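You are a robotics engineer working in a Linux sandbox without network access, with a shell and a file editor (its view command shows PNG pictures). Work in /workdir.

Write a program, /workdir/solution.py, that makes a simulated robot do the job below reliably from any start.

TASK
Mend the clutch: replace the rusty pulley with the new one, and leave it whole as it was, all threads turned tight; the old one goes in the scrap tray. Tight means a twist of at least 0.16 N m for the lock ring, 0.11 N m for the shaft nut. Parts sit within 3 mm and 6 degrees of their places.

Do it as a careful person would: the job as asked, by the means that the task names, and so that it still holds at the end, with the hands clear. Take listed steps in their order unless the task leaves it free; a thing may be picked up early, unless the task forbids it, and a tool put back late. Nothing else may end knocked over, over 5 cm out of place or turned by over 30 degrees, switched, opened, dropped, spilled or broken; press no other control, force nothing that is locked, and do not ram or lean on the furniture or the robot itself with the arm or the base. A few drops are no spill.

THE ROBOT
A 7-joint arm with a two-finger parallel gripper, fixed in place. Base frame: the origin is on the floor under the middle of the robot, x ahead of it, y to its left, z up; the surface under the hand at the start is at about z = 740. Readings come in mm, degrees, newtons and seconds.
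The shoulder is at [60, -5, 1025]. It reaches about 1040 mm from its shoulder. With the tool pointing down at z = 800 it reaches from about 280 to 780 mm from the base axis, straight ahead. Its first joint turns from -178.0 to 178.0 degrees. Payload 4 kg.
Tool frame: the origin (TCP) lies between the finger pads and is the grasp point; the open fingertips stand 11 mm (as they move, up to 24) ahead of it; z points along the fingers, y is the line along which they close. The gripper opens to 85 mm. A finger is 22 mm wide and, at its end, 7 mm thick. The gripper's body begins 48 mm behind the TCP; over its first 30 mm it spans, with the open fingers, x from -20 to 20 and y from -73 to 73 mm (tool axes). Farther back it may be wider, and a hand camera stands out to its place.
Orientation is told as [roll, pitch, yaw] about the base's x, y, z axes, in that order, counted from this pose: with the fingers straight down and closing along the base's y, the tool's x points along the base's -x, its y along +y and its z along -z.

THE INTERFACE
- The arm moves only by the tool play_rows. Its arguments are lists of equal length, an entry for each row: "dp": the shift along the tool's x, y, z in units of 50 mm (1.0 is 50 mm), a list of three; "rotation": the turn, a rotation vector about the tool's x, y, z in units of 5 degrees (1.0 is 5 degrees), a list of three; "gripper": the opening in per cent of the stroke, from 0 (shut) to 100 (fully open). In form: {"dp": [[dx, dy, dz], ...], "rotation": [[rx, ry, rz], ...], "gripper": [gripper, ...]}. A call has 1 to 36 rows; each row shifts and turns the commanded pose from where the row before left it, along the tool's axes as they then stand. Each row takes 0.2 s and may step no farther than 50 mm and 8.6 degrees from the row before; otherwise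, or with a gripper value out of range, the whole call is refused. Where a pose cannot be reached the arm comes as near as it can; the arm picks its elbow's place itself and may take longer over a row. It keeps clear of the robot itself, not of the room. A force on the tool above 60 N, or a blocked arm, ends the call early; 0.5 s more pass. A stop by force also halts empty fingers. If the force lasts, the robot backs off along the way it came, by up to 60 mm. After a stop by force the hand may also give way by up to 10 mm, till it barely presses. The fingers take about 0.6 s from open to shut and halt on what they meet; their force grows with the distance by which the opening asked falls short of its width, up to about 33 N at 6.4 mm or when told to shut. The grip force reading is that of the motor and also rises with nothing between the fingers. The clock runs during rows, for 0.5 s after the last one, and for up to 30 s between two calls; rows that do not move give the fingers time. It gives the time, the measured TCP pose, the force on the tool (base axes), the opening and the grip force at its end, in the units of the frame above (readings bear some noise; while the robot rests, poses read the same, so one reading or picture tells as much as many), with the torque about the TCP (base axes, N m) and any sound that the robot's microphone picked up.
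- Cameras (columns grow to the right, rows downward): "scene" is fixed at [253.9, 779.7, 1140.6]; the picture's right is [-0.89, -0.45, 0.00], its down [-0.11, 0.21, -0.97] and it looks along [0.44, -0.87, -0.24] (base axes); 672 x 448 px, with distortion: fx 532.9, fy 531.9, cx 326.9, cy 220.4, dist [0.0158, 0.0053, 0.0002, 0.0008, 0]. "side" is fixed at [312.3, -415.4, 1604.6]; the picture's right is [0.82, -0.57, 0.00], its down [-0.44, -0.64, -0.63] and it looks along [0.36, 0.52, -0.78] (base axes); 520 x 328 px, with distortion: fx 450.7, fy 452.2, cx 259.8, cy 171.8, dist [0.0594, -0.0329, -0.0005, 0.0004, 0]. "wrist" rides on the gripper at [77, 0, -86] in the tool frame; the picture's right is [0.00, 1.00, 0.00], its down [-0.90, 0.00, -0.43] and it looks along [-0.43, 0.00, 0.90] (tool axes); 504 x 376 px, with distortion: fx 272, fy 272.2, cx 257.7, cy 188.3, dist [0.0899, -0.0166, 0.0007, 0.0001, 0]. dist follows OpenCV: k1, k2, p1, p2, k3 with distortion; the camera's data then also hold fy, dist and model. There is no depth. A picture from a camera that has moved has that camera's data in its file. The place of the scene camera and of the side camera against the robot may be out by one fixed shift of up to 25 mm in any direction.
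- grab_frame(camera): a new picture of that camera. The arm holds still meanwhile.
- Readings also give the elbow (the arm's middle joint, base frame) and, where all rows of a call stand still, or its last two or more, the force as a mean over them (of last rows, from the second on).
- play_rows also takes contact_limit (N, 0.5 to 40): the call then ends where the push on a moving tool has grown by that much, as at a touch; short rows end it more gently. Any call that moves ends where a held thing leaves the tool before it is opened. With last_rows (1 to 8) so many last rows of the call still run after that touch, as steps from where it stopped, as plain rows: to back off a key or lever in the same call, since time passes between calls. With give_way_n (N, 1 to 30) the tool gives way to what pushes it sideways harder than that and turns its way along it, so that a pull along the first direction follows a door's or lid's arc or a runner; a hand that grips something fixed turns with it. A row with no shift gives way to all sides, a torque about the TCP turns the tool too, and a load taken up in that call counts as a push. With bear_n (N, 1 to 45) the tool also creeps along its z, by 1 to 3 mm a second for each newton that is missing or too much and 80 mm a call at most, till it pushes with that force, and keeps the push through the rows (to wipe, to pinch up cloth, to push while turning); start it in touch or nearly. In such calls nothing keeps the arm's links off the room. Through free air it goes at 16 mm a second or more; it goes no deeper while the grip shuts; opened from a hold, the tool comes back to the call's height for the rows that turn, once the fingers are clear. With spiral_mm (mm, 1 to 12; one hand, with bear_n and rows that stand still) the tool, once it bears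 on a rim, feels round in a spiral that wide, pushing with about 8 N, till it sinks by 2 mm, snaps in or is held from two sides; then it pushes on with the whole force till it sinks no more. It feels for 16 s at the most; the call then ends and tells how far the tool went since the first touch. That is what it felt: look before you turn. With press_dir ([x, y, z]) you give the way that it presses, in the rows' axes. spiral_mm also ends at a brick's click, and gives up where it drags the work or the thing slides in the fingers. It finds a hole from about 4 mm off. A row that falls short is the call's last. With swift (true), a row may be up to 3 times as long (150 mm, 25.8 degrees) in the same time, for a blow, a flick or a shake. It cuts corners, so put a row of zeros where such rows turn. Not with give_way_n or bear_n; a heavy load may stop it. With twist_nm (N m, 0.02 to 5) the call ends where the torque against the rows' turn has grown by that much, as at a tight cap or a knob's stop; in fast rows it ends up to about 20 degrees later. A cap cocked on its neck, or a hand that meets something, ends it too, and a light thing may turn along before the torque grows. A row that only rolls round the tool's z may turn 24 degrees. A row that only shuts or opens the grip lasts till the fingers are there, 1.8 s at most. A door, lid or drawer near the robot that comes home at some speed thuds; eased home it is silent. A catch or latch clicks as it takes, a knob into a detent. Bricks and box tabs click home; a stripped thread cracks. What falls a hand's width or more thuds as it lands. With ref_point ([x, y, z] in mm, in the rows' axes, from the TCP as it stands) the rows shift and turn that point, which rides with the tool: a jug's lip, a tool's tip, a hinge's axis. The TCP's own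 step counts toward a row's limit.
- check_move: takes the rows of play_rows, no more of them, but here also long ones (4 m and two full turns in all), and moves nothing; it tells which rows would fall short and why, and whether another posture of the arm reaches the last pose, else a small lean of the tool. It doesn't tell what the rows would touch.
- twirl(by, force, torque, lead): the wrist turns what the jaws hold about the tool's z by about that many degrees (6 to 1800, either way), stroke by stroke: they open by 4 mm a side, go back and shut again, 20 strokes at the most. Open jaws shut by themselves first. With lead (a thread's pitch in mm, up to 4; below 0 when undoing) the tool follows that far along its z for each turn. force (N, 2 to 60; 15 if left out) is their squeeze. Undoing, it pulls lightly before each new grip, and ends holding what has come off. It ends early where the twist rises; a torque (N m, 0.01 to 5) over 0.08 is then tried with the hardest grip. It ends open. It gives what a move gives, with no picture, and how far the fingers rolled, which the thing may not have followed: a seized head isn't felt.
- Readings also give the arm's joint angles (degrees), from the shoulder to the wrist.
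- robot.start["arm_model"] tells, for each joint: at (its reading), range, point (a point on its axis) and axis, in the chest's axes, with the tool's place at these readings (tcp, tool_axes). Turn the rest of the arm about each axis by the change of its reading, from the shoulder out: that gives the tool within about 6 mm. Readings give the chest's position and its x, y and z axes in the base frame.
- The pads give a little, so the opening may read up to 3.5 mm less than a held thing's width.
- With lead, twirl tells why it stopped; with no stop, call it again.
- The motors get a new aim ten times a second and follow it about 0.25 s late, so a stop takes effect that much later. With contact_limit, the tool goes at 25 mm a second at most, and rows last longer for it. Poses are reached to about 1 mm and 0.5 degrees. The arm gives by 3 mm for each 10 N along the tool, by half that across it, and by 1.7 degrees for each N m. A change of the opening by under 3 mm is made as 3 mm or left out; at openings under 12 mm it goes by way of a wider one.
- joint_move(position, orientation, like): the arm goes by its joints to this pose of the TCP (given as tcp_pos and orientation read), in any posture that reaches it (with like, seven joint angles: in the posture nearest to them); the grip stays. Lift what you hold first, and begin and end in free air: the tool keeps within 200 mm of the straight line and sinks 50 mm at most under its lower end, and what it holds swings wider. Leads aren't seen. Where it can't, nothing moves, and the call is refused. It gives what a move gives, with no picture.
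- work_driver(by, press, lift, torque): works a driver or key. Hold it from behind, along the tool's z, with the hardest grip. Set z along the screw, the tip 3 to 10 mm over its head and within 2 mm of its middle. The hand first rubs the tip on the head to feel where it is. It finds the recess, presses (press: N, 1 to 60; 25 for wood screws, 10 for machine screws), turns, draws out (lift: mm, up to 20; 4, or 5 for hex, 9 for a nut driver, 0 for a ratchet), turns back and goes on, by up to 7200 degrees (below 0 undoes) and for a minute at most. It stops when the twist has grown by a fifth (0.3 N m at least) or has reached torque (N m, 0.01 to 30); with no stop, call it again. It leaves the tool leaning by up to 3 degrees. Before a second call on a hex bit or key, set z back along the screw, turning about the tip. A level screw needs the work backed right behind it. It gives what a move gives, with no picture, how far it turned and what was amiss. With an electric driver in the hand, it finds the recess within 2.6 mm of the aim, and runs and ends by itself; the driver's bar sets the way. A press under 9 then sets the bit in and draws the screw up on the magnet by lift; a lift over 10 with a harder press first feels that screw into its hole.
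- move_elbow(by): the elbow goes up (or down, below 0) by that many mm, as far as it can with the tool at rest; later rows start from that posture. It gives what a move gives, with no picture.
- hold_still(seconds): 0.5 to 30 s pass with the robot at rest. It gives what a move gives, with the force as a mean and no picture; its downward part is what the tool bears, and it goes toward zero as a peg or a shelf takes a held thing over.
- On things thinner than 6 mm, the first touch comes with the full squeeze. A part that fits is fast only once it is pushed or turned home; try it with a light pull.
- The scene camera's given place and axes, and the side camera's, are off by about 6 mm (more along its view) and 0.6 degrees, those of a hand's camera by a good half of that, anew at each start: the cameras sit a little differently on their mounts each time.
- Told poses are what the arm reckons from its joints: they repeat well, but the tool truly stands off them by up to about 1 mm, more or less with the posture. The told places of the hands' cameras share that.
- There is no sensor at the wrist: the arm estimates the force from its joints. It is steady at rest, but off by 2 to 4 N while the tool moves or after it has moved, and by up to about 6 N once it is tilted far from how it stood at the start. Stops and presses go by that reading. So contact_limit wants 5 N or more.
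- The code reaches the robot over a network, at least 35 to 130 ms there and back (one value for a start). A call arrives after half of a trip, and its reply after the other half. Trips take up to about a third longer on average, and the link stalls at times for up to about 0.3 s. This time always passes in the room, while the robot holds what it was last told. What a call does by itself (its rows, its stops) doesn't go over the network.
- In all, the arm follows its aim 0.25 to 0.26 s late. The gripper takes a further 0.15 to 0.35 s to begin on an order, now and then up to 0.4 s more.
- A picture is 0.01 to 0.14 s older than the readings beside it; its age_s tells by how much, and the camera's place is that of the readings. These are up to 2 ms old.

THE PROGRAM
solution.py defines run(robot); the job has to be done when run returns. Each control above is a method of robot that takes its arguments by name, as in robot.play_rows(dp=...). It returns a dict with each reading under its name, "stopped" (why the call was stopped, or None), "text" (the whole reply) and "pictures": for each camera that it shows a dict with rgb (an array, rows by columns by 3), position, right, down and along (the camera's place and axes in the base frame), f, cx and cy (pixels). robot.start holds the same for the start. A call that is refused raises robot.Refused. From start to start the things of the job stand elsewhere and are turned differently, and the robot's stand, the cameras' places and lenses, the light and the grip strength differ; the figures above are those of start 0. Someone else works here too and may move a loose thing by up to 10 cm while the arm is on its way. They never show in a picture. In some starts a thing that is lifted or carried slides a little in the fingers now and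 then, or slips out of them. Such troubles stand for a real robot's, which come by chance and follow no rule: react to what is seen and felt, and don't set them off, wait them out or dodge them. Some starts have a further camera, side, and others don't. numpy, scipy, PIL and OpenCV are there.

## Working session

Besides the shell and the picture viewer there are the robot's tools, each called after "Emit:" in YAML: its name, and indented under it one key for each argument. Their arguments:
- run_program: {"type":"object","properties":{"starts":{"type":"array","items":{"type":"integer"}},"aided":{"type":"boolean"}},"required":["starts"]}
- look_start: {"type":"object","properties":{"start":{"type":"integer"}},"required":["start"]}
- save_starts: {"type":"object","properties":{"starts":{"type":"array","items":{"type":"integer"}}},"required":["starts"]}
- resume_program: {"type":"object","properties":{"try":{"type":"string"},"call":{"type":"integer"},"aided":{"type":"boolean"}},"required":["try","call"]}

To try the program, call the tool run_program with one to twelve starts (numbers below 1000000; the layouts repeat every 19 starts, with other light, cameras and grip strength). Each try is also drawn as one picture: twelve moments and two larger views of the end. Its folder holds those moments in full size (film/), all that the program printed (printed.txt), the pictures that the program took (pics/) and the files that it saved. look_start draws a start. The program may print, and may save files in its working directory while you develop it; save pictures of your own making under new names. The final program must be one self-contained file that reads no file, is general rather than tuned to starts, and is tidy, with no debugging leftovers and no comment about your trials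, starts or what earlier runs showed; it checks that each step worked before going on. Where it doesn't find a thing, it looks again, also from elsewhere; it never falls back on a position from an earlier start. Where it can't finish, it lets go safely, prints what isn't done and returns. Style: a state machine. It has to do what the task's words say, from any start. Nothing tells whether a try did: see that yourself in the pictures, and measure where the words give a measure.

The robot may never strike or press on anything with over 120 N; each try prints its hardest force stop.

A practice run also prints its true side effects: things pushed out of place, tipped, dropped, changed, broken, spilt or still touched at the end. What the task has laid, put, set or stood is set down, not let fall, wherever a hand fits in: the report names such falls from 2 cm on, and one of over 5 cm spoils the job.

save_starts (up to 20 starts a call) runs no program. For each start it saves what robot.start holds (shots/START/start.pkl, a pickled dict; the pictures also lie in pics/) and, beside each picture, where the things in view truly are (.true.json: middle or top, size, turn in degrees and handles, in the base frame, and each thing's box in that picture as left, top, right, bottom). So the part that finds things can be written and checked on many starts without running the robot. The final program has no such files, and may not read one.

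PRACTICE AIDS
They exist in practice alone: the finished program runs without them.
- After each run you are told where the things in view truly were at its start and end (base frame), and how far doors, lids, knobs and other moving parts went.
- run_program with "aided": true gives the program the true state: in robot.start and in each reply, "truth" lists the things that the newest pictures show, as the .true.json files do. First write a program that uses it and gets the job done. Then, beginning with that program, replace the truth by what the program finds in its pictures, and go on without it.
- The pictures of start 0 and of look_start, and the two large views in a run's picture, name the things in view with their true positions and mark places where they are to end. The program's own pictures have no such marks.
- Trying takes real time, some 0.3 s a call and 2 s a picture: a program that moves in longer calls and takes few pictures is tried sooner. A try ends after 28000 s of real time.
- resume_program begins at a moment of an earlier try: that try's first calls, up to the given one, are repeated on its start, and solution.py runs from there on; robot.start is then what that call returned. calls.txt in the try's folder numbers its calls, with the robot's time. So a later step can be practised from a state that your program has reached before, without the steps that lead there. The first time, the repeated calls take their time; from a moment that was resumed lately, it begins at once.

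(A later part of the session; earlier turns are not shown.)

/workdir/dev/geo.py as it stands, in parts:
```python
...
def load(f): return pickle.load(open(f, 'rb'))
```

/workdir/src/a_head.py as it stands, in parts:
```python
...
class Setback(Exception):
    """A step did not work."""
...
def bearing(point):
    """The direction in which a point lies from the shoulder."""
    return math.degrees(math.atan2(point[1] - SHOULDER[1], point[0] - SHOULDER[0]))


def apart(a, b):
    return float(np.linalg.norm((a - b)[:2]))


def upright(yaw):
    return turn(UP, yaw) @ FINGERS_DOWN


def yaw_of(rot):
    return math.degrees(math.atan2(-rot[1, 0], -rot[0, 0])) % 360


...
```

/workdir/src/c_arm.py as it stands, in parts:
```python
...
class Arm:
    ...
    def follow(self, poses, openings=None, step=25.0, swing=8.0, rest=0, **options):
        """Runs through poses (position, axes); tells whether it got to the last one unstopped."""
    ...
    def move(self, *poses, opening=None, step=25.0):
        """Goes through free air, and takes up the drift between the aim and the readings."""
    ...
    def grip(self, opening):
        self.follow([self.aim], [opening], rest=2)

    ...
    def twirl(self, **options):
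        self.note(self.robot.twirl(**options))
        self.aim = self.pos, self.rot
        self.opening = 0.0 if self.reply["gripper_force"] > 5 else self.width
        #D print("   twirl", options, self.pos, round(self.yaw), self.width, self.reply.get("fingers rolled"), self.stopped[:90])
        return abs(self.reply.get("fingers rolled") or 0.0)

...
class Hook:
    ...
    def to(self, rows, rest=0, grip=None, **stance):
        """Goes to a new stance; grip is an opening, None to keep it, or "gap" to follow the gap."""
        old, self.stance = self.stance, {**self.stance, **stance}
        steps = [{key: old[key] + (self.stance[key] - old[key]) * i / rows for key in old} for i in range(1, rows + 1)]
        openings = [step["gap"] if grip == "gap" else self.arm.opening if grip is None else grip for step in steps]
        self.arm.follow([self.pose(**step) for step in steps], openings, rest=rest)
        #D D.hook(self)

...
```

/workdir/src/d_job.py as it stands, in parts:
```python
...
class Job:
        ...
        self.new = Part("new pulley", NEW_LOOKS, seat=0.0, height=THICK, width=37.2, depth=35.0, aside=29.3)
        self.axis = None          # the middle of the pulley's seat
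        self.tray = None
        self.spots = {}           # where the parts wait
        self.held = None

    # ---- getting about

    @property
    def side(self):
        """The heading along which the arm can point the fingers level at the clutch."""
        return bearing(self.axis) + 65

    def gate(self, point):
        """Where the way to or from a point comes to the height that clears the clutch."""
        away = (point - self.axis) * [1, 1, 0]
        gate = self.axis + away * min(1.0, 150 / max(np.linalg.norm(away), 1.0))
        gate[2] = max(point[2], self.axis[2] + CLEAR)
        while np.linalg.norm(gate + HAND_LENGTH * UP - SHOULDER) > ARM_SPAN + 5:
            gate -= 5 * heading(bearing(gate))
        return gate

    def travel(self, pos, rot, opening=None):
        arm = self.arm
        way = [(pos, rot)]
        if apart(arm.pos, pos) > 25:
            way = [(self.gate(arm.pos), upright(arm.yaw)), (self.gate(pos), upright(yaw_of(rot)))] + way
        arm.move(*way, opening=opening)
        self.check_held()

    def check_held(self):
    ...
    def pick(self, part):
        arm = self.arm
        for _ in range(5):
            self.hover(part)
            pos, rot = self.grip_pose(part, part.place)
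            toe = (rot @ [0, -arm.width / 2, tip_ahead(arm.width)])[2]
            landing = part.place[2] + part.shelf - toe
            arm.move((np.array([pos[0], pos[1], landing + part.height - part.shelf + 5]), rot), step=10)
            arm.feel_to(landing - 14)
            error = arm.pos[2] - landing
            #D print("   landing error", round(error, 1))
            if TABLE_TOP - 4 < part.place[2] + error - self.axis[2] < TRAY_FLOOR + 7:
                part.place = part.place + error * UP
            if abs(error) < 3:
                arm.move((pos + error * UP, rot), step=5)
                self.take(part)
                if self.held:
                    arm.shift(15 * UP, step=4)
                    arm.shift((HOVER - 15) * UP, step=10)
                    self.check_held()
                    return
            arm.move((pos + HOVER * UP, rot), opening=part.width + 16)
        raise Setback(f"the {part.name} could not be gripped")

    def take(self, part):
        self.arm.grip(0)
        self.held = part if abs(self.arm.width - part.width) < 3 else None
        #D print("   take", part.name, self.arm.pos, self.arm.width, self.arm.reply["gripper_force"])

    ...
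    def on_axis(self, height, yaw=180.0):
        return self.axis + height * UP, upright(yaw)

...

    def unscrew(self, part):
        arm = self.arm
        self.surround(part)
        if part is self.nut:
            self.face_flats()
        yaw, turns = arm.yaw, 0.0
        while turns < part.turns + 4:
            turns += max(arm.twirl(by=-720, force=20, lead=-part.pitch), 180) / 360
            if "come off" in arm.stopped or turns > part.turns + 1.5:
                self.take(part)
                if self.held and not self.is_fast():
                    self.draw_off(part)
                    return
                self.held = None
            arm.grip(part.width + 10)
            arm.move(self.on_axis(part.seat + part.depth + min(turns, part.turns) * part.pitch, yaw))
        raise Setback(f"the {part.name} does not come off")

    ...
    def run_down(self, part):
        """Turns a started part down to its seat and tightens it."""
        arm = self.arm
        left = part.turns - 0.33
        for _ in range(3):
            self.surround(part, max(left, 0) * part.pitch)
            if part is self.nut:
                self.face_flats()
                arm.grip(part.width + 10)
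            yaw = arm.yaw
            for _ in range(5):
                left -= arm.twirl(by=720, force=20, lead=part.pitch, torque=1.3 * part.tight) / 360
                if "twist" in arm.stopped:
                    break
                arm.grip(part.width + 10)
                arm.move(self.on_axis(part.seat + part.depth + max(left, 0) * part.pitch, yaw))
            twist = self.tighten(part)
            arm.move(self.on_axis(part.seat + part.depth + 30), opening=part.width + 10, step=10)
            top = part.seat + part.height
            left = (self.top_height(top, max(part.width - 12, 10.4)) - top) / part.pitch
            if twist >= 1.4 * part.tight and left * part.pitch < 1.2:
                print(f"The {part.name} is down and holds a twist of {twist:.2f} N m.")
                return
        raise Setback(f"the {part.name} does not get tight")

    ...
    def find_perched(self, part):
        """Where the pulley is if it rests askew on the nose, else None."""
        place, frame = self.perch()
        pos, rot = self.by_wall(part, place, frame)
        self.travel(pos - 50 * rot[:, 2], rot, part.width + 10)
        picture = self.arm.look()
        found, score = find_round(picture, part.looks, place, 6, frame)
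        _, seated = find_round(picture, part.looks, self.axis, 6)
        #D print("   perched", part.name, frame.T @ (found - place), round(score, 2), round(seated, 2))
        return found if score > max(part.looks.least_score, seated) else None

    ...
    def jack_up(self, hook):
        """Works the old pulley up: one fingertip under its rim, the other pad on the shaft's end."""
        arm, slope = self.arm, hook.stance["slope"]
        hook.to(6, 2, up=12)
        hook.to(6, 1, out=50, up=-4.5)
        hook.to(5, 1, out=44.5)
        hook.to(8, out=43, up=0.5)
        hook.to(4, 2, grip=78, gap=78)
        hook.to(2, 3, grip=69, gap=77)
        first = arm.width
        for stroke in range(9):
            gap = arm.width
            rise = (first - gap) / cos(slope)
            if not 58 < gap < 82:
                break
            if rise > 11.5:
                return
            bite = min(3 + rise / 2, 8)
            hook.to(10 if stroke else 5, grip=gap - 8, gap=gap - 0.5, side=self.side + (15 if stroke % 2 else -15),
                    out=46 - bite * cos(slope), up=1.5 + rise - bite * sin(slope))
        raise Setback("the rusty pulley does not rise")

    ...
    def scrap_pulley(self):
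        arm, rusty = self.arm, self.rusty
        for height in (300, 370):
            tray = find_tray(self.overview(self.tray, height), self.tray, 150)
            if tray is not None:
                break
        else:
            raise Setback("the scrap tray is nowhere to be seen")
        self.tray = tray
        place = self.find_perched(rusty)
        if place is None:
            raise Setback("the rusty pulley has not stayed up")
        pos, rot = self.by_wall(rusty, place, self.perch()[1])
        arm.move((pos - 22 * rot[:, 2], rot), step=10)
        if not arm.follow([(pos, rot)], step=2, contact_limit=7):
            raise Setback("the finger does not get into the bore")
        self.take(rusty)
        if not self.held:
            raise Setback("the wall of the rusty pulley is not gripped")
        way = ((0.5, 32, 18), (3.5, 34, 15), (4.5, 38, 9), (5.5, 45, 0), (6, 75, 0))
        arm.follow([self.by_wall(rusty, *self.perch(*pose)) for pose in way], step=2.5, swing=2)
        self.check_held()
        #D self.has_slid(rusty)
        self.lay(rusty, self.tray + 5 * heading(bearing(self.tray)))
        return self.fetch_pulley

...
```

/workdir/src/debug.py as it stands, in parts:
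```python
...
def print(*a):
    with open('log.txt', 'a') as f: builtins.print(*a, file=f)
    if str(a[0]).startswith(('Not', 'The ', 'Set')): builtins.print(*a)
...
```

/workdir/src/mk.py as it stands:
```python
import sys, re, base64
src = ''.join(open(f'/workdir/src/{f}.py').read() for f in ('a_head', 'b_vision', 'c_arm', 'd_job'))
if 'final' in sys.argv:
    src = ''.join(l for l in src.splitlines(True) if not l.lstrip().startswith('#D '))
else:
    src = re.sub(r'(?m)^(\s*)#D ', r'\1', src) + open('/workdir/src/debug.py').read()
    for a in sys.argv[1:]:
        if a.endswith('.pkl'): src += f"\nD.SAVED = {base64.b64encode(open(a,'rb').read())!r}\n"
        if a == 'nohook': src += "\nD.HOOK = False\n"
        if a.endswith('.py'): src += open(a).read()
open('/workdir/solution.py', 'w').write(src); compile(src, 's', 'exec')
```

```bash
cd /workdir; cut -c1-260 runs/034_start0/log.txt
```

```text
== survey call 1 t=0 axis None new [725, 283, 762] y34 t0 | drive [661, 30, 893] y-90 t0 | shaft [661, 30, 911] y-90 t0 | rusty [661, 30, 866] y-90 t0 | scrap [681, -185, 753] y-90 tNone
   survey [ 395.2 -234.8  879.7] 0.0
   survey [664.9  30.3 879.7] 0.67
   tray [ 684.9 -187.7  753. ] new [729.3 283.7 749. ] 0.75
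   bare [True, True, True, True, True]
== measure call 10 t=17.3 axis [664.9  30.3 853. ] new [725, 283, 762] y34 t0 | drive [661, 30, 893] y-90 t0 | shaft [661, 30, 911] y-90 t0 | rusty [661, 30, 866] y-90 t0 | scrap [681, -185, 753] y-90 tNone | small [661, 30, 833] y-90 t0
   plate [665.6  29.9 879.7] [666.   29.9 880.6] 0.61
   stop: stopped in row 10: the force on the tool changed by as much as was asked; the commanded pose now lies on the r [665.   29.6 913.2]
   stop: stopped in row 4: the force on the tool changed by as much as was asked; the commanded pose now lies on the ro [664.8  29.7 913.3]
   top 39.4 39.0
   hub [665.6  29.7 852.6] 28.1 [0.5, 0.0, -0.1] 33.3
   hub [661.1  29.7 852.6] 28.1 [-8.7, 0.3, 5.6] 32.7
   hub [661.1  29.7 852.6] 28.1 [1.0, -0.9, 1.4] 32.7
   camera [-4.9  0.2  1.3]
== remove_nut call 27 t=47.9 axis [661.1  29.7 852.6] new [725, 283, 762] y34 t0 | drive [661, 30, 893] y-90 t0 | shaft [661, 30, 911] y-90 t0 | rusty [661, 30, 866] y-90 t0 | scrap [681, -185, 763] y-90 t0 | small [661, 30, 833] y-90 t0
   twirl {'by': -720, 'force': 20, 'lead': -1.25} [660.6  29.7 935.6] 359 22.0 -720.0 
   twirl {'by': -720, 'force': 20, 'lead': -1.25} [660.2  30.  937.8] 360 22.0 -720.0 
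   twirl {'by': -720, 'force': 20, 'lead': -1.25} [660.8  30.  940.8] 0 22.0 -720.0 
   twirl {'by': -720, 'force': 20, 'lead': -1.25} [661.2  30.2 945.7] 360 14.1 -180.0 it has come off its thread and is still held
   take shaft nut [661.2  30.2 945.6] 14.1 33.1
   pull 8.5 [-0.7, -0.5, 0.2]
   stop: stopped in row 10: the force on the tool changed by as much as was asked; the commanded pose now lies on the r [415.5  30.7 767.1]
   stop: stopped in row 3: the force on the tool changed by as much as was asked; the commanded pose now lies on the ro [415.5  30.7 767.1]
   lay error 1.1
   see shaft nut [415.5  30.4 740. ] 0.68
== remove_plate call 53 t=288.7 axis [661.1  29.7 852.6] new [725, 283, 762] y34 t0 | drive [661, 30, 893] y-90 t0 | shaft [416, 31, 744] y-90 t0 | rusty [661, 30, 866] y-90 t0 | scrap [681, -185, 763] y-90 t0 | small [661, 30, 833] y-90 t0
   recentre drive plate [660.8  30.  879.3] 0.63
   take drive plate [660.7  29.7 916.9] 28.1 32.4
   stop: stopped in row 10: the force on the tool changed by as much as was asked; the commanded pose now lies on the r [415.  -94.2 777.6]
   stop: stopped in row 3: the force on the tool changed by as much as was asked; the commanded pose now lies on the ro [415.1 -94.2 777.6]
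   lay error -0.4
   see drive plate [415.4 -94.2 740. ] 0.55
== remove_ring call 69 t=318.3 axis [661.1  29.7 852.6] new [725, 283, 762] y34 t0 | drive [416, -94, 753] y-90 t0 | shaft [416, 31, 744] y-90 t0 | rusty [661, 30, 866] y-90 t0 | scrap [681, -185, 763] y-90 t0 | small [661, 30, 833] y-90 t0 | lock [661, 30, 88
   recentre lock ring [661.1  29.7 878.6] 0.76
   twirl {'by': -720, 'force': 20, 'lead': -1.5} [661.5  30.  905.9] 359 62.7 -720.0 
   twirl {'by': -720, 'force': 20, 'lead': -1.5} [660.8  29.4 913.2] 360 42.2 -540.0 it has come off its thread and is still held
   take lock ring [660.7  29.4 913. ] 42.2 33.0
   pull 8.3 [1.0, -0.6, 1.2]
   stop: stopped in row 10: the force on the tool changed by as much as was asked; the commanded pose now lies on the r [415.5 155.5 764.9]
   stop: stopped in row 3: the force on the tool changed by as much as was asked; the commanded pose now lies on the ro [415.6 155.6 764.8]
   lay error 0.8
   see lock ring [416.2 155.6 740. ] 0.68
== loosen_pulley call 90 t=469.8 axis [661.1  29.7 852.6] new [725, 283, 762] y34 t0 | drive [416, -94, 753] y-90 t0 | shaft [416, 31, 744] y-90 t0 | rusty [661, 30, 866] y-90 t0 | scrap [681, -185, 763] y-90 t0 | small [661, 30, 833] y-90 t0 | lock [416, 156,
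   recentre rusty pulley [661.1  29.7 852.6] 0.71
      h96 cmd 52.0 12.0 sl 58.0 sd 68 g 85 | 51.6 11.6 sl 57.9 P -0.3 Fz 2.1 w 85.1 gf 0.0 | rusty [661, 30, 866] y-90 t0
      h98 cmd 50.0 -4.5 sl 58.0 sd 68 g 85 | 50.0 -4.7 sl 57.9 P -0.6 Fz 1.5 w 85.1 gf 0.0 | rusty [661, 30, 866] y-90 t0
      h100 cmd 44.5 -4.5 sl 58.0 sd 68 g 85 | 46.9 -5.4 sl 58.2 P 4.1 Fz 3.6 w 85.1 gf 0.3 | rusty [661, 30, 866] y-90 t0
      h102 cmd 43.0 0.5 sl 58.0 sd 68 g 85 | 45.6 -3.5 sl 58.0 P 2.6 Fz -1.9 w 85.1 gf 0.4 | rusty [661, 30, 866] y-90 t0
      h104 cmd 43.0 0.5 sl 58.0 sd 68 g 78 | 45.8 -2.9 sl 58.0 P 2.8 Fz -0.8 w 78.7 gf 2.8 | rusty [661, 30, 866] y-91 t0
      h106 cmd 43.0 0.5 sl 58.0 sd 68 g 69 | 46.3 -2.3 sl 59.0 P 4.5 Fz -0.3 w 76.0 gf 19.1 | rusty [661, 30, 866] y-91 t1
      h108 cmd 44.4 -1.0 sl 58.0 sd 53 g 68 | 45.2 -1.1 sl 58.9 P 2.2 Fz 2.8 w 74.5 gf 19.1 | rusty [661, 30, 869] y-106 t0
      h110 cmd 43.7 0.6 sl 58.0 sd 83 g 66 | 44.8 0.7 sl 58.9 P 0.7 Fz 1.4 w 73.3 gf 18.2 | rusty [661, 30, 872] y-76 t1
      h112 cmd 43.1 1.9 sl 58.0 sd 53 g 65 | 43.8 1.8 sl 59.0 P 3.1 Fz 0.7 w 71.4 gf 19.7 | rusty [661, 31, 875] y-106 t0
      h114 cmd 42.1 4.0 sl 58.0 sd 83 g 63 | 43.5 3.9 sl 58.8 P 1.8 Fz -0.1 w 70.3 gf 31.6 | rusty [661, 30, 877] y-77 t2
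      h116 cmd 41.8 5.5 sl 58.0 sd 53 g 62 | 42.6 4.5 sl 58.7 P 0.6 Fz -0.8 w 69.2 gf 19.5 | rusty [661, 30, 878] y-92 t2
      h118 cmd 39.0 5.6 sl 58.0 sd 68 g 62 | 42.5 4.5 sl 58.5 P 6.3 Fz -0.9 w 69.5 gf 22.1 | rusty [661, 31, 878] y-85 t1
      h120 cmd 38.0 7.9 sl 52.0 sd 68 g 66 | 41.2 4.4 sl 52.6 P 4.1 Fz -2.6 w 70.7 gf 11.8 | rusty [661, 31, 878] y-83 t1
      h122 cmd 38.0 9.3 sl 46.0 sd 68 g 68 | 39.8 5.0 sl 46.3 P 2.6 Fz -5.8 w 71.1 gf 13.5 | rusty [661, 31, 878] y-83 t1
      h124 cmd 38.0 10.4 sl 40.0 sd 68 g 68 | 39.5 6.2 sl 40.6 P 3.0 Fz 0.6 w 70.7 gf 18.1 | rusty [661, 31, 878] y-83 t2
   stop: stopped in row 3: the held thing left the tool; the commanded pose is now the measured one [647.3  -3.5 897.1]
      h126 cmd 38.0 11.4 sl 34.0 sd 68 g 67 | 40.5 7.2 sl 33.6 P 0.5 Fz -1.7 w 67.3 gf 0.6 | rusty [661, 31, 876] y-83 t2
      h128 cmd 38.0 12.2 sl 28.0 sd 68 g 64 | 40.4 7.5 sl 28.3 P 1.4 Fz -11.3 w 65.7 gf 5.2 | rusty [661, 31, 876] y-83 t2
      h130 cmd 35.4 12.8 sl 18.0 sd 68 g 64 | 39.7 8.9 sl 18.6 P 3.3 Fz -9.5 w 66.1 gf 6.5 | rusty [661, 31, 876] y-83 t2
      h132 cmd 34.7 13.8 sl 9.0 sd 68 g 64 | 39.7 10.1 sl 9.6 P 4.9 Fz -7.3 w 66.1 gf 6.5 | rusty [661, 31, 876] y-83 t2
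      h134 cmd 34.7 14.7 sl 0.0 sd 68 g 64 | 40.2 11.0 sl 1.0 P 4.0 Fz -8.4 w 66.1 gf 6.4 | rusty [661, 31, 876] y-83 t2
      h136 cmd 33.2 14.7 sl 0.0 sd 68 g 64 | 40.2 10.9 sl 1.1 P 5.1 Fz -8.0 w 66.1 gf 6.9 | rusty [661, 31, 876] y-83 t2
      h138 cmd 36.2 14.7 sl 0.0 sd 68 g 55 | 39.9 11.0 sl 0.9 P 1.5 Fz -10.4 w 56.6 gf 6.3 | rusty [661, 31, 876] y-83 t2
      h140 cmd 35.9 14.7 sl 0.0 sd 68 g 42 | 40.3 10.9 sl 0.8 P 5.0 Fz -7.5 w 44.1 gf 5.4 | rusty [661, 31, 876] y-83 t2
      h142 cmd 36.3 14.7 sl 0.0 sd 68 g 31 | 40.2 11.3 sl 0.8 P 4.9 Fz -5.7 w 32.7 gf 4.7 | rusty [661, 31, 876] y-83 t2
      h144 cmd 36.3 14.7 sl 0.0 sd 68 g 0 | 39.9 12.1 sl 1.2 P 3.2 Fz -1.5 w 25.8 gf 33.2 | rusty [661, 31, 877] y-82 t2
      h146 cmd 39.4 17.1 sl -1.5 sd 68 g 0 | 40.1 16.0 sl -0.5 P -3.5 Fz -5.0 w 25.8 gf 33.0 | rusty [661, 31, 881] y-82 t1
      h148 cmd 39.4 31.2 sl -2.5 sd 68 g 0 | 40.4 30.2 sl -1.4 P -0.2 Fz -4.3 w 25.8 gf 32.8 | rusty [661, 30, 896] y-83 t1
      h150 cmd 40.1 36.4 sl 7.0 sd 68 g 0 | 40.1 35.4 sl 7.7 P -3.3 Fz -3.7 w 25.8 gf 33.0 | rusty [662, 32, 894] y-83 t10
      h152 cmd 39.3 41.2 sl 14.0 sd 68 g 0 | 38.6 40.4 sl 14.2 P -4.7 Fz -3.8 w 25.8 gf 32.8 | rusty [663, 34, 895] y-82 t17
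      h154 cmd 37.8 44.0 sl 19.0 sd 68 g 0 | 38.1 44.9 sl 18.5 P -2.8 Fz 0.5 w 25.8 gf 32.5 | rusty [663, 35, 897] y-82 t20
      h156 cmd 37.8 42.0 sl 19.0 sd 68 g 0 | 38.7 41.7 sl 18.8 P -2.1 Fz 1.4 w 25.8 gf 32.5 | rusty [663, 35, 895] y-82 t18
      h158 cmd 40.0 36.1 sl 19.0 sd 68 g 40 | 42.3 36.1 sl 19.1 P -3.5 Fz 1.7 w 39.5 gf 0.0 | rusty [663, 35, 895] y-82 t18
      h160 cmd 65.9 44.2 sl 19.0 sd 68 g 40 | 67.2 44.8 sl 19.1 P -3.1 Fz 1.9 w 39.5 gf 0.1 | rusty [663, 35, 895] y-82 t18
      h162 cmd 70.0 102.0 sl 55.0 sd 68 g 40 | 71.8 102.7 sl 55.1 P -0.4 Fz 2.7 w 39.5 gf 0.0 | rusty [663, 35, 895] y-82 t18
== scrap_pulley call 165 t=549.1 axis [661.1  29.7 852.6] new [725, 284, 762] y34 t0 | drive [416, -94, 753] y-90 t0 | shaft [416, 31, 744] y-90 t0 | rusty [663, 35, 895] y-82 t18 | scrap [681, -185, 763] y-90 t0 | small [661, 31, 833] y-90 t0 | lock [416, 156
   perched rusty pulley [-0.3  0.7 -0. ] 0.78 0.35
   stop: stopped in row 10: the force on the tool changed by as much as was asked; the commanded pose now lies on the r [676.1  69.6 911. ]
Not done: the finger does not get into the bore
== scrap_pulley call 172 t=559.7 axis [661.1  29.7 852.6] new [725, 284, 762] y34 t0 | drive [416, -94, 753] y-90 t0 | shaft [416, 31, 744] y-90 t0 | rusty [663, 35, 895] y-82 t18 | scrap [681, -185, 763] y-90 t0 | small [661, 31, 833] y-90 t0 | lock [416, 156
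```

```bash
cd /workdir; for s in 4 14; do echo "#### $s"; cut -c1-240 runs/034_start$s/log.txt | tail -32; done
```

```text
#### 4
   stop: stopped in row 10: the force on the tool changed by as much as was asked; the commanded pose now lies on the r [ 613.4 -119.   914.1]
   stop: stopped in row 4: the force on the tool changed by as much as was asked; the commanded pose now lies on the ro [ 613.4 -118.9  914.1]
   top 39.4 39.8
   hub [ 613.7 -119.7  853.4] 28.1 [-1.2, 0.4, 1.2] 31.5
   hub [ 611.4 -119.7  853.4] 28.1 [-4.6, 0.9, 1.8] 31.7
   hub [ 611.4 -119.5  853.4] 28.1 [3.7, -0.9, -0.2] 31.8
   camera [ 2.6  0.9 -7.2]
== remove_nut call 27 t=49.2 axis [ 611.4 -119.5  853.4] new [660, 114, 762] y131 t0 | drive [611, -120, 893] y-90 t0 | shaft [611, -120, 911] y-90 t0 | rusty [611, -120, 866] y-90 t0 | scrap [631, -335, 763] y-90 t0 | small [611, -120, 833
   twirl {'by': -720, 'force': 20, 'lead': -1.25} [ 610.9 -119.8  935.9] 350 22.0 -711.0 
   twirl {'by': -720, 'force': 20, 'lead': -1.25} [ 611.5 -119.4  937.4] 180 22.4 -720.0 
   twirl {'by': -720, 'force': 20, 'lead': -1.25} [ 611.  -119.4  940.5] 180 22.4 -720.0 
   twirl {'by': -720, 'force': 20, 'lead': -1.25} [ 610.8 -119.5  946.2] 350 14.1 -170.0 it has come off its thread and is still held
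   take shaft nut [ 610.8 -119.5  946.1] 14.1 31.3
   pull 8.5 [1.0, 0.2, -1.8]
   stop: stopped in row 9: the force on the tool changed by as much as was asked; the commanded pose now lies on the ro [ 361.2 -115.1  766.9]
   stop: stopped in row 3: the force on the tool changed by as much as was asked; the commanded pose now lies on the ro [ 361.1 -115.1  766.9]
   lay error 0.9
   see shaft nut [ 361.1 -115.4  740. ] 0.66
== remove_plate call 53 t=307.6 axis [ 611.4 -119.5  853.4] new [660, 114, 762] y131 t0 | drive [611, -120, 893] y-90 t0 | shaft [361, -115, 744] y-90 t0 | rusty [611, -120, 866] y-90 t0 | scrap [631, -335, 763] y-90 t0 | small [611, -120, 
   recentre drive plate [ 611.  -119.5  880.1] 0.6
   take drive plate [ 611.  -119.7  917.2] 28.1 31.8
   stop: stopped in row 10: the force on the tool changed by as much as was asked; the commanded pose now lies on the r [ 361.3 -240.3  778.1]
   stop: stopped in row 3: the force on the tool changed by as much as was asked; the commanded pose now lies on the ro [ 361.5 -240.4  778.1]
   lay error 0.1
   see drive plate [ 361.9 -240.4  740. ] 0.54
== remove_ring call 69 t=337.8 axis [ 611.4 -119.5  853.4] new [660, 114, 762] y131 t0 | drive [362, -240, 753] y-90 t0 | shaft [361, -115, 744] y-90 t0 | rusty [611, -120, 866] y-90 t0 | scrap [631, -335, 763] y-90 t0 | small [611, -120, 8
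   recentre lock ring [ 611.4 -119.8  879.4] 0.75
   twirl {'by': -720, 'force': 20, 'lead': -1.5} [ 610.8 -119.9  906.8] 360 61.9 -720.0 
      > 77 out of reach, approached as far as the arm can: row 5 (row 5: joint 6, 7 at its end (1 is at the shoulder); short by 1.0 mm and 8.0 degrees)
      > 78 out of reach, approached as far as the arm can: row 1 (row 1: joint 6, 7 at its end (1 is at the shoulder); short by 1.0 mm and 8.0 degrees)
Not done: the hand does not get to its goal
== remove_ring call 79 t=421.7 axis [ 611.4 -119.5  853.4] new [660, 114, 762] y131 t0 | drive [362, -240, 753] y-90 t0 | shaft [361, -115, 744] y-90 t0 | rusty [611, -120, 866] y-90 t0 | scrap [631, -335, 763] y-90 t0 | small [611, -120, 8
#### 14
== survey call 1 t=0 axis None new [739, 347, 762] y-19 t0 | drive [661, 180, 893] y-90 t0 | shaft [661, 180, 911] y-90 t0 | rusty [661, 180, 866] y-90 t0 | scrap [681, -35, 753] y-90 tNone
   survey [661.2 182.6 879.7] 0.66
   tray [682.2 -35.4 753. ] new [739.1 350.3 749. ] 0.83
   bare [True, True, True, True, True]
== measure call 8 t=14.9 axis [661.2 182.6 853. ] new [739, 347, 762] y-19 t0 | drive [661, 180, 893] y-90 t0 | shaft [661, 180, 911] y-90 t0 | rusty [661, 180, 866] y-90 t0 | scrap [681, -35, 753] y-90 tNone | small [661, 180, 833] y-90 t0
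   plate [660.9 183.  879.7] [661.1 183.  880.2] 0.6
   stop: stopped in row 10: the force on the tool changed by as much as was asked; the commanded pose now lies on the r [660.5 184.  913.9]
   stop: stopped in row 4: the force on the tool changed by as much as was asked; the commanded pose now lies on the ro [660.3 184.  913.9]
   top 39.4 39.6
   hub [660.9 180.2 853.2] 27.9 [-1.4, -2.1, 1.8] 24.8
   hub [660.6 180.2 853.2] 27.9 [0.2, -0.7, 2.0] 24.7
   hub [660.6 180.3 853.2] 27.9 [1.1, -1.9, 2.6] 24.7
   camera [-0.5  2.7  0.3]
== remove_nut call 25 t=46.0 axis [660.6 180.3 853.2] new [739, 347, 762] y-19 t0 | drive [661, 180, 893] y-90 t0 | shaft [661, 180, 911] y-90 t0 | rusty [661, 180, 866] y-90 t0 | scrap [681, -35, 763] y-90 t0 | small [661, 180, 833] y-90 t
   twirl {'by': -720, 'force': 20, 'lead': -1.25} [660.1 180.3 936.4] 360 22.4 -720.0 
   twirl {'by': -720, 'force': 20, 'lead': -1.25} [660.8 180.  938.6] 360 22.4 -720.0 
   twirl {'by': -720, 'force': 20, 'lead': -1.25} [660.4 180.1 941.6] 0 22.4 -720.0 
      > 38 out of reach, approached as far as the arm can: row 6 (row 6: joint 7 at its end (1 is at the shoulder); short by 1.0 mm and 4.0 degrees)
      > 39 out of reach, approached as far as the arm can: row 1 (row 1: joint 7 at its end (1 is at the shoulder); short by 0.0 mm and 8.0 degrees)
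Not done: the hand does not get to its goal
== remove_nut call 40 t=255.0 axis [660.6 180.3 853.2] new [739, 347, 762] y-19 t0 | drive [661, 180, 893] y-90 t0 | shaft [661, 180, 919] y-90 t0 | rusty [661, 180, 866] y-90 t0 | scrap [681, -35, 763] y-90 t0 | small [661, 180, 833] y-90 
```

```bash
cd /workdir; cut -c1-200 runs/034_start1/log.txt | tail -28; cat dev/e18.py | head -70
```

```text
   recentre lock ring [711.2 -20.9 879.5] 0.74
   twirl {'by': -720, 'force': 20, 'lead': -1.5} [712.  -20.7 907.3] 350 62.7 -711.0 
   twirl {'by': -720, 'force': 20, 'lead': -1.5} [710.4 -20.8 915. ] 350 41.0 -530.0 it has come off its thread and is still held
   take lock ring [710.4 -20.8 914.8] 41.0 24.9
   pull 7.6 [-0.2, -0.3, -0.5]
   stop: stopped in row 9: the force on the tool changed by as much as was asked; the commanded pose now lies on the ro [465.   96.8 766.2]
   stop: stopped in row 3: the force on the tool changed by as much as was asked; the commanded pose now lies on the ro [465.3  96.8 766.2]
   lay error 2.2
   see lock ring [464.4  96.5 740. ] 0.66
== loosen_pulley call 92 t=489.1 axis [711.5 -20.3 853.5] new [772, 136, 762] y-21 t0 | drive [466, -152, 753] y-90 t0 | shaft [465, -28, 744] y-90 t0 | rusty [711, -20, 866] y-90 t0 | scrap [731, -23
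   recentre rusty pulley [711.2 -21.  853.5] 0.7
      h98 cmd 52.0 12.0 sl 58.0 sd 63 g 85 | 52.3 11.9 sl 58.0 P 1.2 Fz -0.3 w 85.1 gf 0.0 | rusty [711, -20, 866] y-90 t0
      h100 cmd 50.0 -4.5 sl 58.0 sd 63 g 85 | 50.4 -4.7 sl 58.0 P 0.7 Fz 0.6 w 85.1 gf 0.1 | rusty [711, -20, 866] y-90 t0
      h102 cmd 44.5 -4.5 sl 58.0 sd 63 g 85 | 46.8 -4.2 sl 58.2 P 3.0 Fz -0.3 w 85.1 gf 0.0 | rusty [711, -20, 866] y-90 t0
      h104 cmd 43.0 0.5 sl 58.0 sd 63 g 85 | 45.6 -3.0 sl 58.2 P 3.9 Fz -5.0 w 85.1 gf 0.2 | rusty [711, -20, 866] y-90 t0
      h106 cmd 43.0 0.5 sl 58.0 sd 63 g 78 | 46.0 -2.8 sl 58.4 P 3.8 Fz -4.8 w 79.0 gf 1.6 | rusty [711, -20, 866] y-90 t0
      h108 cmd 43.0 0.5 sl 58.0 sd 63 g 69 | 46.2 -2.1 sl 58.9 P 6.1 Fz -3.6 w 75.6 gf 14.7 | rusty [711, -20, 866] y-90 t1
      h110 cmd 44.4 -1.0 sl 58.0 sd 48 g 68 | 45.8 -1.0 sl 59.3 P 1.1 Fz 1.2 w 74.5 gf 14.5 | rusty [711, -20, 869] y-105 t0
      h112 cmd 43.9 0.2 sl 58.0 sd 78 g 66 | 45.7 0.5 sl 59.2 P 2.0 Fz 0.1 w 73.7 gf 24.6 | rusty [711, -20, 870] y-75 t1
      h114 cmd 43.5 1.0 sl 58.0 sd 48 g 66 | 45.1 1.2 sl 59.0 P 0.1 Fz 0.1 w 73.0 gf 17.3 | rusty [711, -20, 872] y-104 t1
      h116 cmd 43.1 1.8 sl 58.0 sd 78 g 65 | 45.1 2.4 sl 58.8 P 3.8 Fz -1.1 w 72.6 gf 16.8 | rusty [711, -20, 873] y-75 t1
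      h118 cmd 42.9 2.2 sl 58.0 sd 48 g 65 | 44.6 2.9 sl 58.7 P 3.6 Fz -0.3 w 71.8 gf 15.7 | rusty [711, -20, 873] y-103 t1
      h120 cmd 42.5 3.1 sl 58.0 sd 78 g 64 | 45.6 3.2 sl 58.7 P 5.0 Fz -2.1 w 72.6 gf 16.3 | rusty [711, -20, 873] y-77 t1
      h122 cmd 42.9 2.2 sl 58.0 sd 48 g 65 | 45.3 4.0 sl 58.9 P 3.8 Fz -0.7 w 71.8 gf 15.4 | rusty [711, -20, 873] y-101 t1
      h124 cmd 42.5 3.1 sl 58.0 sd 78 g 64 | 45.3 3.9 sl 58.6 P 6.8 Fz -2.8 w 71.8 gf 15.9 | rusty [711, -20, 873] y-74 t1
      h126 cmd 42.5 3.1 sl 58.0 sd 48 g 64 | 45.1 4.6 sl 58.6 P 4.9 Fz -0.4 w 71.4 gf 14.7 | rusty [711, -20, 873] y-98 t1
Not done: the rusty pulley does not rise
== loosen_pulley call 128 t=541.0 axis [711.5 -20.3 853.5] new [772, 136, 762] y-21 t0 | drive [466, -152, 753] y-90 t0 | shaft [465, -28, 744] y-90 t0 | rusty [711, -20, 873] y-98 t1 | scrap [731, -2
def run(robot):
    a = Arm(robot)
    C = np.array([661, 30, 0.]); AZ = 68
    a.go([520, 100, 1020]); jmc(a, [600, -80, 1000], down(158))
    S = Pull(a, C, AZ); to, rep = S.to, S.rep; S.al = 58
    line(a, *S.pose(S.r, S.z, S.al, S.az, S.w), w=85)
    to(6, 2, z=865); m = rep('near'); S.P0, S.F0 = m[3:]
    to(6, 1, r=50, z=848.5)
    to(5, 1, r=44.5)
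    to(8, 0, z=853.5, r=43)
    to(4, 2, w=78, g=78)
    to(2, 3, w=77, g=69); m = rep('squeeze')
    sa, ca = math.sin(math.radians(S.al)), math.cos(math.radians(S.al))
    w0 = a.last['gripper_width']
    for i in range(7):
        w = a.last['gripper_width']; h = (w0 - w) / ca
        if h > 11.5: break
        s = min(3 + h * .5, 8)
        to(10 if i else 5, az=AZ + (15 if i % 2 else -15), w=w - .5, r=47.5 - s * ca - 1.5, z=853 + h + 1.5 - s * sa, g=w - 8); m = rep(f'h {h:.1f}')
    w = a.last['gripper_width']; ze = m[1] + (47.7 - m[0]) * sa / ca; print('edge', ze)
    zt = lambda al: ze - 5.7 * math.tan(math.radians(al))
    need = lambda al: 46 * math.sin(math.radians(al)) + (916 - zt(al)) * math.cos(math.radians(al))
    print('need', [round(need(x), 1) for x in (58, 52, 46, 40, 34)])
    to(5, az=AZ, r=39, z=zt(58) + 2, w=w); m = rep('mid')
    for al in (52, 46, 40, 34, 28):
        g = min(need(al), a.last['gripper_width'] + 1) - 4
        to(3, al=al, r=38, z=zt(al) + 2.5, w=need(al) if al > 37 else g, g=g); m = rep(f'g {g:.1f}')
    for al in (18, 9, 0):
        to(4, al=al, r=m[0] - 5, z=zt(al) + 2); m = rep()
    a.pic('c0')
    to(6, 1, r=m[0] - 7); m = rep('in')
    for w in (55, 42, 31):
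        to(4, 1, w=w, follow=True, r=m[0] - 4); m = rep(f'w {w}')
    to(2, 3, w=26, g=0); m = rep('shut'); a.pic('d0')
    for i in range(10):
        to(8, az=AZ + (8 if S.az < AZ else -8), z=m[1] + 6, al=S.al - .7 * m[2], r=m[0] - 1.5); m = rep()
        if i % 3 == 2: a.pic(f'e{i:02d}')
        if a.last['stopped'] or m[1] > 878: break
    a.pic('f0'); a.tr('compressor')
```

```bash
cd /workdir; nproc; python3 - <<'E'
import re
p='src/c_arm.py'; s=open(p).read()
s=s.replace('''    @property
    def yaw(self):
        return yaw_of(self.rot)
''','''    @property
    def yaw(self):
        """The hand's yaw, counted on past a full turn as the wrist has it."""
        wrist = self.reply["joint angles"][6] + bearing(self.pos) + 180
        return wrist + (yaw_of(self.rot) - wrist + 180) % 360 - 180
''')
open(p,'w').write(s)
p='src/d_job.py'; s=open(p).read()
s=s.replace('''        way = [(pos, rot)]
        if apart(arm.pos, pos) > 25:
            way = [(self.gate(arm.pos), upright(arm.yaw)), (self.gate(pos), upright(yaw_of(rot)))] + way
''','''        way = [(pos, rot)]
        start, end = (self.gate(arm.pos), self.gate(pos)) if apart(arm.pos, pos) > 25 else (arm.pos, pos)
        if apart(arm.pos, pos) > 25 or abs(yaw_of(rot) - arm.yaw) > 120:
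            way[:0] = [(start + (end - start) * share, upright(arm.yaw + (yaw_of(rot) - arm.yaw) * share))
                       for share in (0, 0.5, 1)]
''')
s=s.replace('''        yaw, turns = arm.yaw, 0.0
''','''        turns = 0.0
''')
s=s.replace("arm.move(self.on_axis(part.seat + part.depth + min(turns, part.turns) * part.pitch, yaw))","arm.move(self.on_axis(part.seat + part.depth + min(turns, part.turns) * part.pitch, arm.yaw))")
s=s.replace("hook.to(2, 3, grip=69, gap=77)","hook.to(2, 3, grip=62, gap=77)")
s=s.replace("grip=gap - 8, gap=gap - 0.5","grip=gap - 13, gap=gap - 0.5")
open(p,'w').write(s)
E
ls runs/034_start1/*.pkl | tail -5; python3 -c "
import pickle; s=pickle.load(open('/workdir/shots/0/start.pkl','rb')); print(s.keys())"; python3 src/mk.py runs/034_start1/s092_loosen_pulley.pkl
```

```text
2
runs/034_start1/s029_remove_nut.pkl
runs/034_start1/s055_remove_plate.pkl
runs/034_start1/s071_remove_ring.pkl
runs/034_start1/s092_loosen_pulley.pkl
runs/034_start1/s128_loosen_pulley.pkl
dict_keys(['stopped', 'text', 'time_s', 'tcp_pos', 'orientation', 'force', 'ft_torque', 'gripper_width', 'gripper_force', 'joint angles', 'elbow', 'chest position', 'chest axes', 'pictures', 'arm_model'])
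```

```bash
cd /workdir; python3 - <<'E'
p='src/d_job.py'; s=open(p).read()
s=s.replace('''    def unscrew(self, part):''','''    def rewind(self, part, turns):
        """Centres the open fingers on a part that stands so many turns up, with the wrist in mid range."""
        self.arm.grip(part.width + 10)
        self.travel(*self.on_axis(part.seat + part.depth + turns * part.pitch, 150 + (self.arm.yaw - 150) % 60))

    def unscrew(self, part):''')
s=s.replace('''            arm.grip(part.width + 10)
            arm.move(self.on_axis(part.seat + part.depth + min(turns, part.turns) * part.pitch, arm.yaw))
''','''            self.rewind(part, min(turns, part.turns))
''')
s=s.replace('''            yaw = arm.yaw
            for _ in range(5):
                left -= arm.twirl(by=720, force=20, lead=part.pitch, torque=1.3 * part.tight) / 360
                if "twist" in arm.stopped:
                    break
                arm.grip(part.width + 10)
                arm.move(self.on_axis(part.seat + part.depth + max(left, 0) * part.pitch, yaw))
''','''            for _ in range(5):
                left -= arm.twirl(by=720, force=20, lead=part.pitch, torque=1.3 * part.tight) / 360
                seated = "twist" in arm.stopped
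                self.rewind(part, max(left, 0))
                if seated:
                    break
''')
s=s.replace('''        arm.move((pos - 22 * rot[:, 2], rot), step=10)
        if not arm.follow([(pos, rot)], step=2, contact_limit=7):
            raise Setback("the finger does not get into the bore")
        self.take(rusty)
''','''        beside = pos - 1.5 * rot[:, 1]
        arm.move((beside - 22 * rot[:, 2], rot), step=10)
        arm.follow([(beside, rot)], step=2, contact_limit=7)
        #D print("   bore", rot.T @ (arm.pos - pos), arm.reply["force"])
        if np.linalg.norm(arm.pos - pos) > 6:
            raise Setback("the finger does not get into the bore")
        arm.follow([(pos, rot)], [rusty.width + 2], step=1)
        self.take(rusty)
''')
s=s.replace("self.travel(pos - 50 * rot[:, 2], rot, part.width + 10)","self.travel(pos - 50 * rot[:, 2], rot, part.width + 7)")
open(p,'w').write(s)
E
grep -n "def by_wall" -A4 src/d_job.py; python3 src/mk.py runs/034_start1/s092_loosen_pulley.pkl; cat runs/034_start1/calls.txt | sed -n 90,94p | cut -c1-150
```

```text
335:    def by_wall(self, part, place, frame):
336-        """The pose of the hand that holds a pulley by its far wall, one finger in its bore."""
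337-        rot = frame @ upright(self.side + 90)
338-        return place - rot @ [0, part.aside, part.depth], rot
339-
90 489.1 s play_rows
91 489.2 s grab_frame
92 489.4 s grab_frame
93 493.8 s play_rows
94 493.9 s grab_frame
```

Emit:
resume_program:
  try: "034_start1"
  call: 92
  aided: true

```text
start 1: the program ran to its end; ended at 587 s after 81 calls; force stops 0; side effects: none; picture: runs/035_start1/film.png
truly, at the start (base frame, mm): new pulley middle [772.0, 136.0, 762.0], turned -21.0 degrees; drive plate middle [711.0, -20.0, 893.0], turned -90.0 degrees; shaft nut middle [711.0, -20.0, 911.0], turned -90.0 degrees; rusty pulley middle [711.0, -20.0, 866.0], turned -90.0 degrees; scrap tray top [731.0, -235.0, 753.0], turned -90.0 degrees
truly, at the end (base frame, mm): new pulley middle [772.0, 136.0, 762.0], turned -21.0 degrees; drive plate middle [466.0, -152.0, 753.0], turned -90.0 degrees; lock ring middle [464.0, 97.0, 744.0], turned -100.0 degrees; shaft nut middle [465.0, -28.0, 744.0], turned -90.0 degrees; rusty pulley middle [707.0, -17.0, 866.0], turned -89.0 degrees; scrap tray top [731.0, -235.0, 753.0], turned -90.0 degrees; small compressor middle [707.0, -17.0, 833.0], turned -93.0 degrees; clutch repair board middle [696.0, -20.0, 744.0], turned -90.0 degrees; clutch leaflet middle [962.0, -22.0, 873.0], turned -91.0 degrees; scrap tray middle [731.0, -235.0, 763.0], turned -90.0 degrees
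Not done: the hand does not get to its goal
```

```bash
cd /workdir; cut -c1-210 runs/035_start1/log.txt
```

```text
== loosen_pulley call 93 t=0 axis [711.5 -20.3 853.5] new [772, 136, 762] y-21 t0 | drive [466, -152, 753] y-90 t0 | lock [464, 97, 744] y-100 t0 | shaft [465, -28, 744] y-90 t0 | rusty [711, -20, 866] y-90 t0 
   recentre rusty pulley [711.5 -21.  853.5] 0.7
      h99 cmd 52.0 12.0 sl 58.0 sd 63 g 85 | 52.1 10.5 sl 57.8 P 2.9 Fz 0.5 w 85.1 gf 0.0 | rusty [711, -20, 866] y-90 t0
      h101 cmd 50.0 -4.5 sl 58.0 sd 63 g 85 | 50.2 -5.3 sl 57.8 P 1.4 Fz -0.4 w 85.1 gf 0.0 | rusty [711, -20, 866] y-90 t0
      h103 cmd 44.5 -4.5 sl 58.0 sd 63 g 85 | 47.2 -5.0 sl 58.1 P 5.0 Fz -1.0 w 85.1 gf 0.2 | rusty [711, -20, 866] y-90 t0
      h105 cmd 43.0 0.5 sl 58.0 sd 63 g 85 | 45.8 -2.9 sl 58.0 P 4.7 Fz -4.9 w 85.1 gf 0.3 | rusty [711, -20, 866] y-90 t1
      h107 cmd 43.0 0.5 sl 58.0 sd 63 g 78 | 45.8 -2.8 sl 58.1 P 4.0 Fz -3.7 w 78.7 gf 1.2 | rusty [711, -20, 866] y-90 t1
      h109 cmd 43.0 0.5 sl 58.0 sd 63 g 62 | 46.4 -2.2 sl 58.6 P 5.6 Fz -2.0 w 76.0 gf 24.3 | rusty [711, -20, 866] y-90 t1
      h111 cmd 44.4 -1.0 sl 58.0 sd 48 g 63 | 45.3 -0.2 sl 59.4 P 2.7 Fz 0.6 w 73.7 gf 24.6 | rusty [711, -20, 870] y-104 t0
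      h113 cmd 43.3 1.5 sl 58.0 sd 78 g 61 | 45.1 1.4 sl 59.4 P 3.0 Fz -0.5 w 72.6 gf 22.2 | rusty [711, -20, 872] y-74 t1
      h115 cmd 42.7 2.7 sl 58.0 sd 48 g 60 | 44.5 2.1 sl 59.3 P 2.6 Fz -0.4 w 71.8 gf 20.1 | rusty [711, -20, 873] y-103 t1
      h117 cmd 42.3 3.5 sl 58.0 sd 78 g 59 | 44.4 3.9 sl 59.2 P 3.5 Fz -1.1 w 71.1 gf 24.6 | rusty [711, -20, 875] y-75 t2
      h119 cmd 42.0 4.3 sl 58.0 sd 48 g 58 | 44.3 5.6 sl 59.4 P 3.1 Fz -0.9 w 69.9 gf 24.5 | rusty [711, -20, 877] y-101 t1
      h121 cmd 39.0 3.8 sl 58.0 sd 63 g 58 | 44.1 5.7 sl 59.4 P 7.7 Fz 2.1 w 69.5 gf 24.3 | rusty [711, -19, 877] y-88 t2
      h123 cmd 38.0 6.2 sl 52.0 sd 63 g 66 | 42.6 4.1 sl 52.8 P 8.7 Fz -3.7 w 71.8 gf 11.5 | rusty [711, -19, 876] y-87 t2
      h125 cmd 38.0 7.6 sl 46.0 sd 63 g 69 | 41.5 4.4 sl 46.5 P 6.1 Fz -5.7 w 72.6 gf 9.2 | rusty [711, -19, 876] y-87 t2
      h127 cmd 38.0 8.7 sl 40.0 sd 63 g 69 | 40.3 4.9 sl 40.3 P 5.1 Fz -9.0 w 72.6 gf 9.7 | rusty [711, -19, 876] y-87 t2
      h129 cmd 38.0 9.6 sl 34.0 sd 63 g 68 | 40.8 6.0 sl 33.9 P 5.9 Fz -7.3 w 68.4 gf 9.1 | rusty [711, -19, 876] y-87 t2
   stop: stopped in row 3: the held thing left the tool; the commanded pose is now the measured one [692.7 -55.6 895.5]
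      h131 cmd 38.0 10.4 sl 28.0 sd 63 g 65 | 41.7 4.7 sl 29.8 P 2.8 Fz -4.7 w 66.5 gf 1.3 | rusty [711, -19, 873] y-88 t1
      h133 cmd 36.7 11.1 sl 18.0 sd 63 g 65 | 41.9 6.1 sl 18.6 P 6.6 Fz -9.9 w 68.0 gf 5.2 | rusty [711, -19, 873] y-88 t1
      h135 cmd 36.9 12.1 sl 9.0 sd 63 g 65 | 41.8 6.9 sl 9.5 P 6.1 Fz -7.8 w 68.0 gf 4.6 | rusty [711, -19, 873] y-88 t1
      h137 cmd 36.8 13.0 sl 0.0 sd 63 g 65 | 41.8 7.9 sl 0.9 P 5.7 Fz -9.8 w 68.0 gf 5.0 | rusty [711, -19, 873] y-88 t1
      h139 cmd 34.8 13.0 sl 0.0 sd 63 g 65 | 41.7 7.9 sl 1.0 P 8.8 Fz -9.1 w 68.0 gf 5.8 | rusty [711, -19, 873] y-88 t1
      h141 cmd 37.7 13.0 sl 0.0 sd 63 g 55 | 42.0 7.8 sl 0.8 P 6.2 Fz -9.0 w 57.8 gf 4.7 | rusty [711, -19, 873] y-88 t1
      h143 cmd 38.0 13.0 sl 0.0 sd 63 g 42 | 42.1 7.7 sl 0.7 P 6.2 Fz -8.6 w 44.1 gf 5.5 | rusty [711, -19, 873] y-87 t1
      h145 cmd 38.1 13.0 sl 0.0 sd 63 g 31 | 42.0 8.1 sl 0.8 P 6.1 Fz -10.8 w 33.1 gf 6.8 | rusty [711, -19, 873] y-87 t1
      h147 cmd 38.1 13.0 sl 0.0 sd 63 g 0 | 41.9 7.9 sl 1.2 P 6.4 Fz -6.7 w 25.8 gf 24.9 | rusty [711, -19, 873] y-87 t1
      h149 cmd 41.4 12.9 sl -1.5 sd 63 g 0 | 42.0 7.9 sl 0.2 P 0.4 Fz -11.9 w 25.8 gf 25.1 | rusty [711, -19, 873] y-87 t1
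      h151 cmd 41.4 31.2 sl -2.5 sd 63 g 0 | 42.1 8.1 sl 0.6 P 0.7 Fz -20.5 w 25.8 gf 24.9 | rusty [711, -19, 873] y-87 t1
      h153 cmd 42.1 36.6 sl 7.0 sd 63 g 0 | 42.1 7.3 sl 7.9 P 2.0 Fz -26.7 w 27.0 gf 25.2 | rusty [711, -19, 873] y-87 t1
      > 155 stops so far: 1
   stop: stopped in row 4: the arm was blocked; the commanded pose is now the measured one [684.5 -75.7 879.7]
      h155 cmd 41.1 41.6 sl 14.0 sd 63 g 0 | 42.6 6.7 sl 14.7 P 4.3 Fz -10.9 w 28.1 gf 24.3 | rusty [711, -19, 873] y-87 t1
      > 157 stops so far: 2
   stop: stopped in row 5: the arm was blocked; the commanded pose is now the measured one [678.  -69.  881.3]
      h157 cmd 39.6 44.6 sl 19.0 sd 63 g 0 | 41.2 6.6 sl 18.5 P 3.9 Fz -21.3 w 29.3 gf 24.6 | rusty [707, -15, 873] y-91 t1
      > 159 stops so far: 3
   stop: stopped in row 5: the arm was blocked; the commanded pose is now the measured one [678.  -69.  881.5]
      h159 cmd 39.6 42.6 sl 19.0 sd 63 g 0 | 41.3 6.7 sl 18.9 P 4.4 Fz -20.2 w 29.3 gf 24.5 | rusty [706, -15, 873] y-91 t1
      > 161 stops so far: 3
      h161 cmd 41.9 36.7 sl 19.0 sd 63 g 40 | 42.5 7.5 sl 19.5 P 3.1 Fz -25.7 w 44.5 gf 10.6 | rusty [707, -16, 873] y-90 t1
      > 163 stops so far: 3
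      h163 cmd 66.2 15.6 sl 19.0 sd 63 g 40 | 64.8 19.4 sl 18.8 P 2.5 Fz 0.5 w 40.3 gf 0.1 | rusty [707, -17, 866] y-89 t0
      > 165 stops so far: 3
      h165 cmd 70.0 102.0 sl 55.0 sd 63 g 40 | 69.7 103.5 sl 55.1 P 1.5 Fz -1.7 w 40.3 gf 0.1 | rusty [707, -17, 866] y-89 t0
      > 167 stops so far: 3
== scrap_pulley call 168 t=578.1 axis [711.5 -20.3 853.5] new [772, 136, 762] y-21 t0 | drive [466, -152, 753] y-90 t0 | lock [464, 97, 744] y-100 t0 | shaft [465, -28, 744] y-90 t0 | rusty [707, -17, 866] y-89
      > 169 stops so far: 3
      > 171 out of reach, approached as far as the arm can: row 16 (row 16: joint 4 at its end (1 is at the shoulder); short by 7.0 mm and 6.0 degrees)
      > 171 stops so far: 3
      > 172 out of reach, approached as far as the arm can: row 1 (row 1: joint 4 at its end (1 is at the shoulder); short by 7.0 mm and 6.0 degrees)
      > 172 stops so far: 3
Not done: the hand does not get to its goal
== scrap_pulley call 173 t=586.8 axis [711.5 -20.3 853.5] new [772, 136, 762] y-21 t0 | drive [466, -152, 753] y-90 t0 | lock [464, 97, 744] y-100 t0 | shaft [465, -28, 744] y-90 t0 | rusty [707, -17, 866] y-89
```

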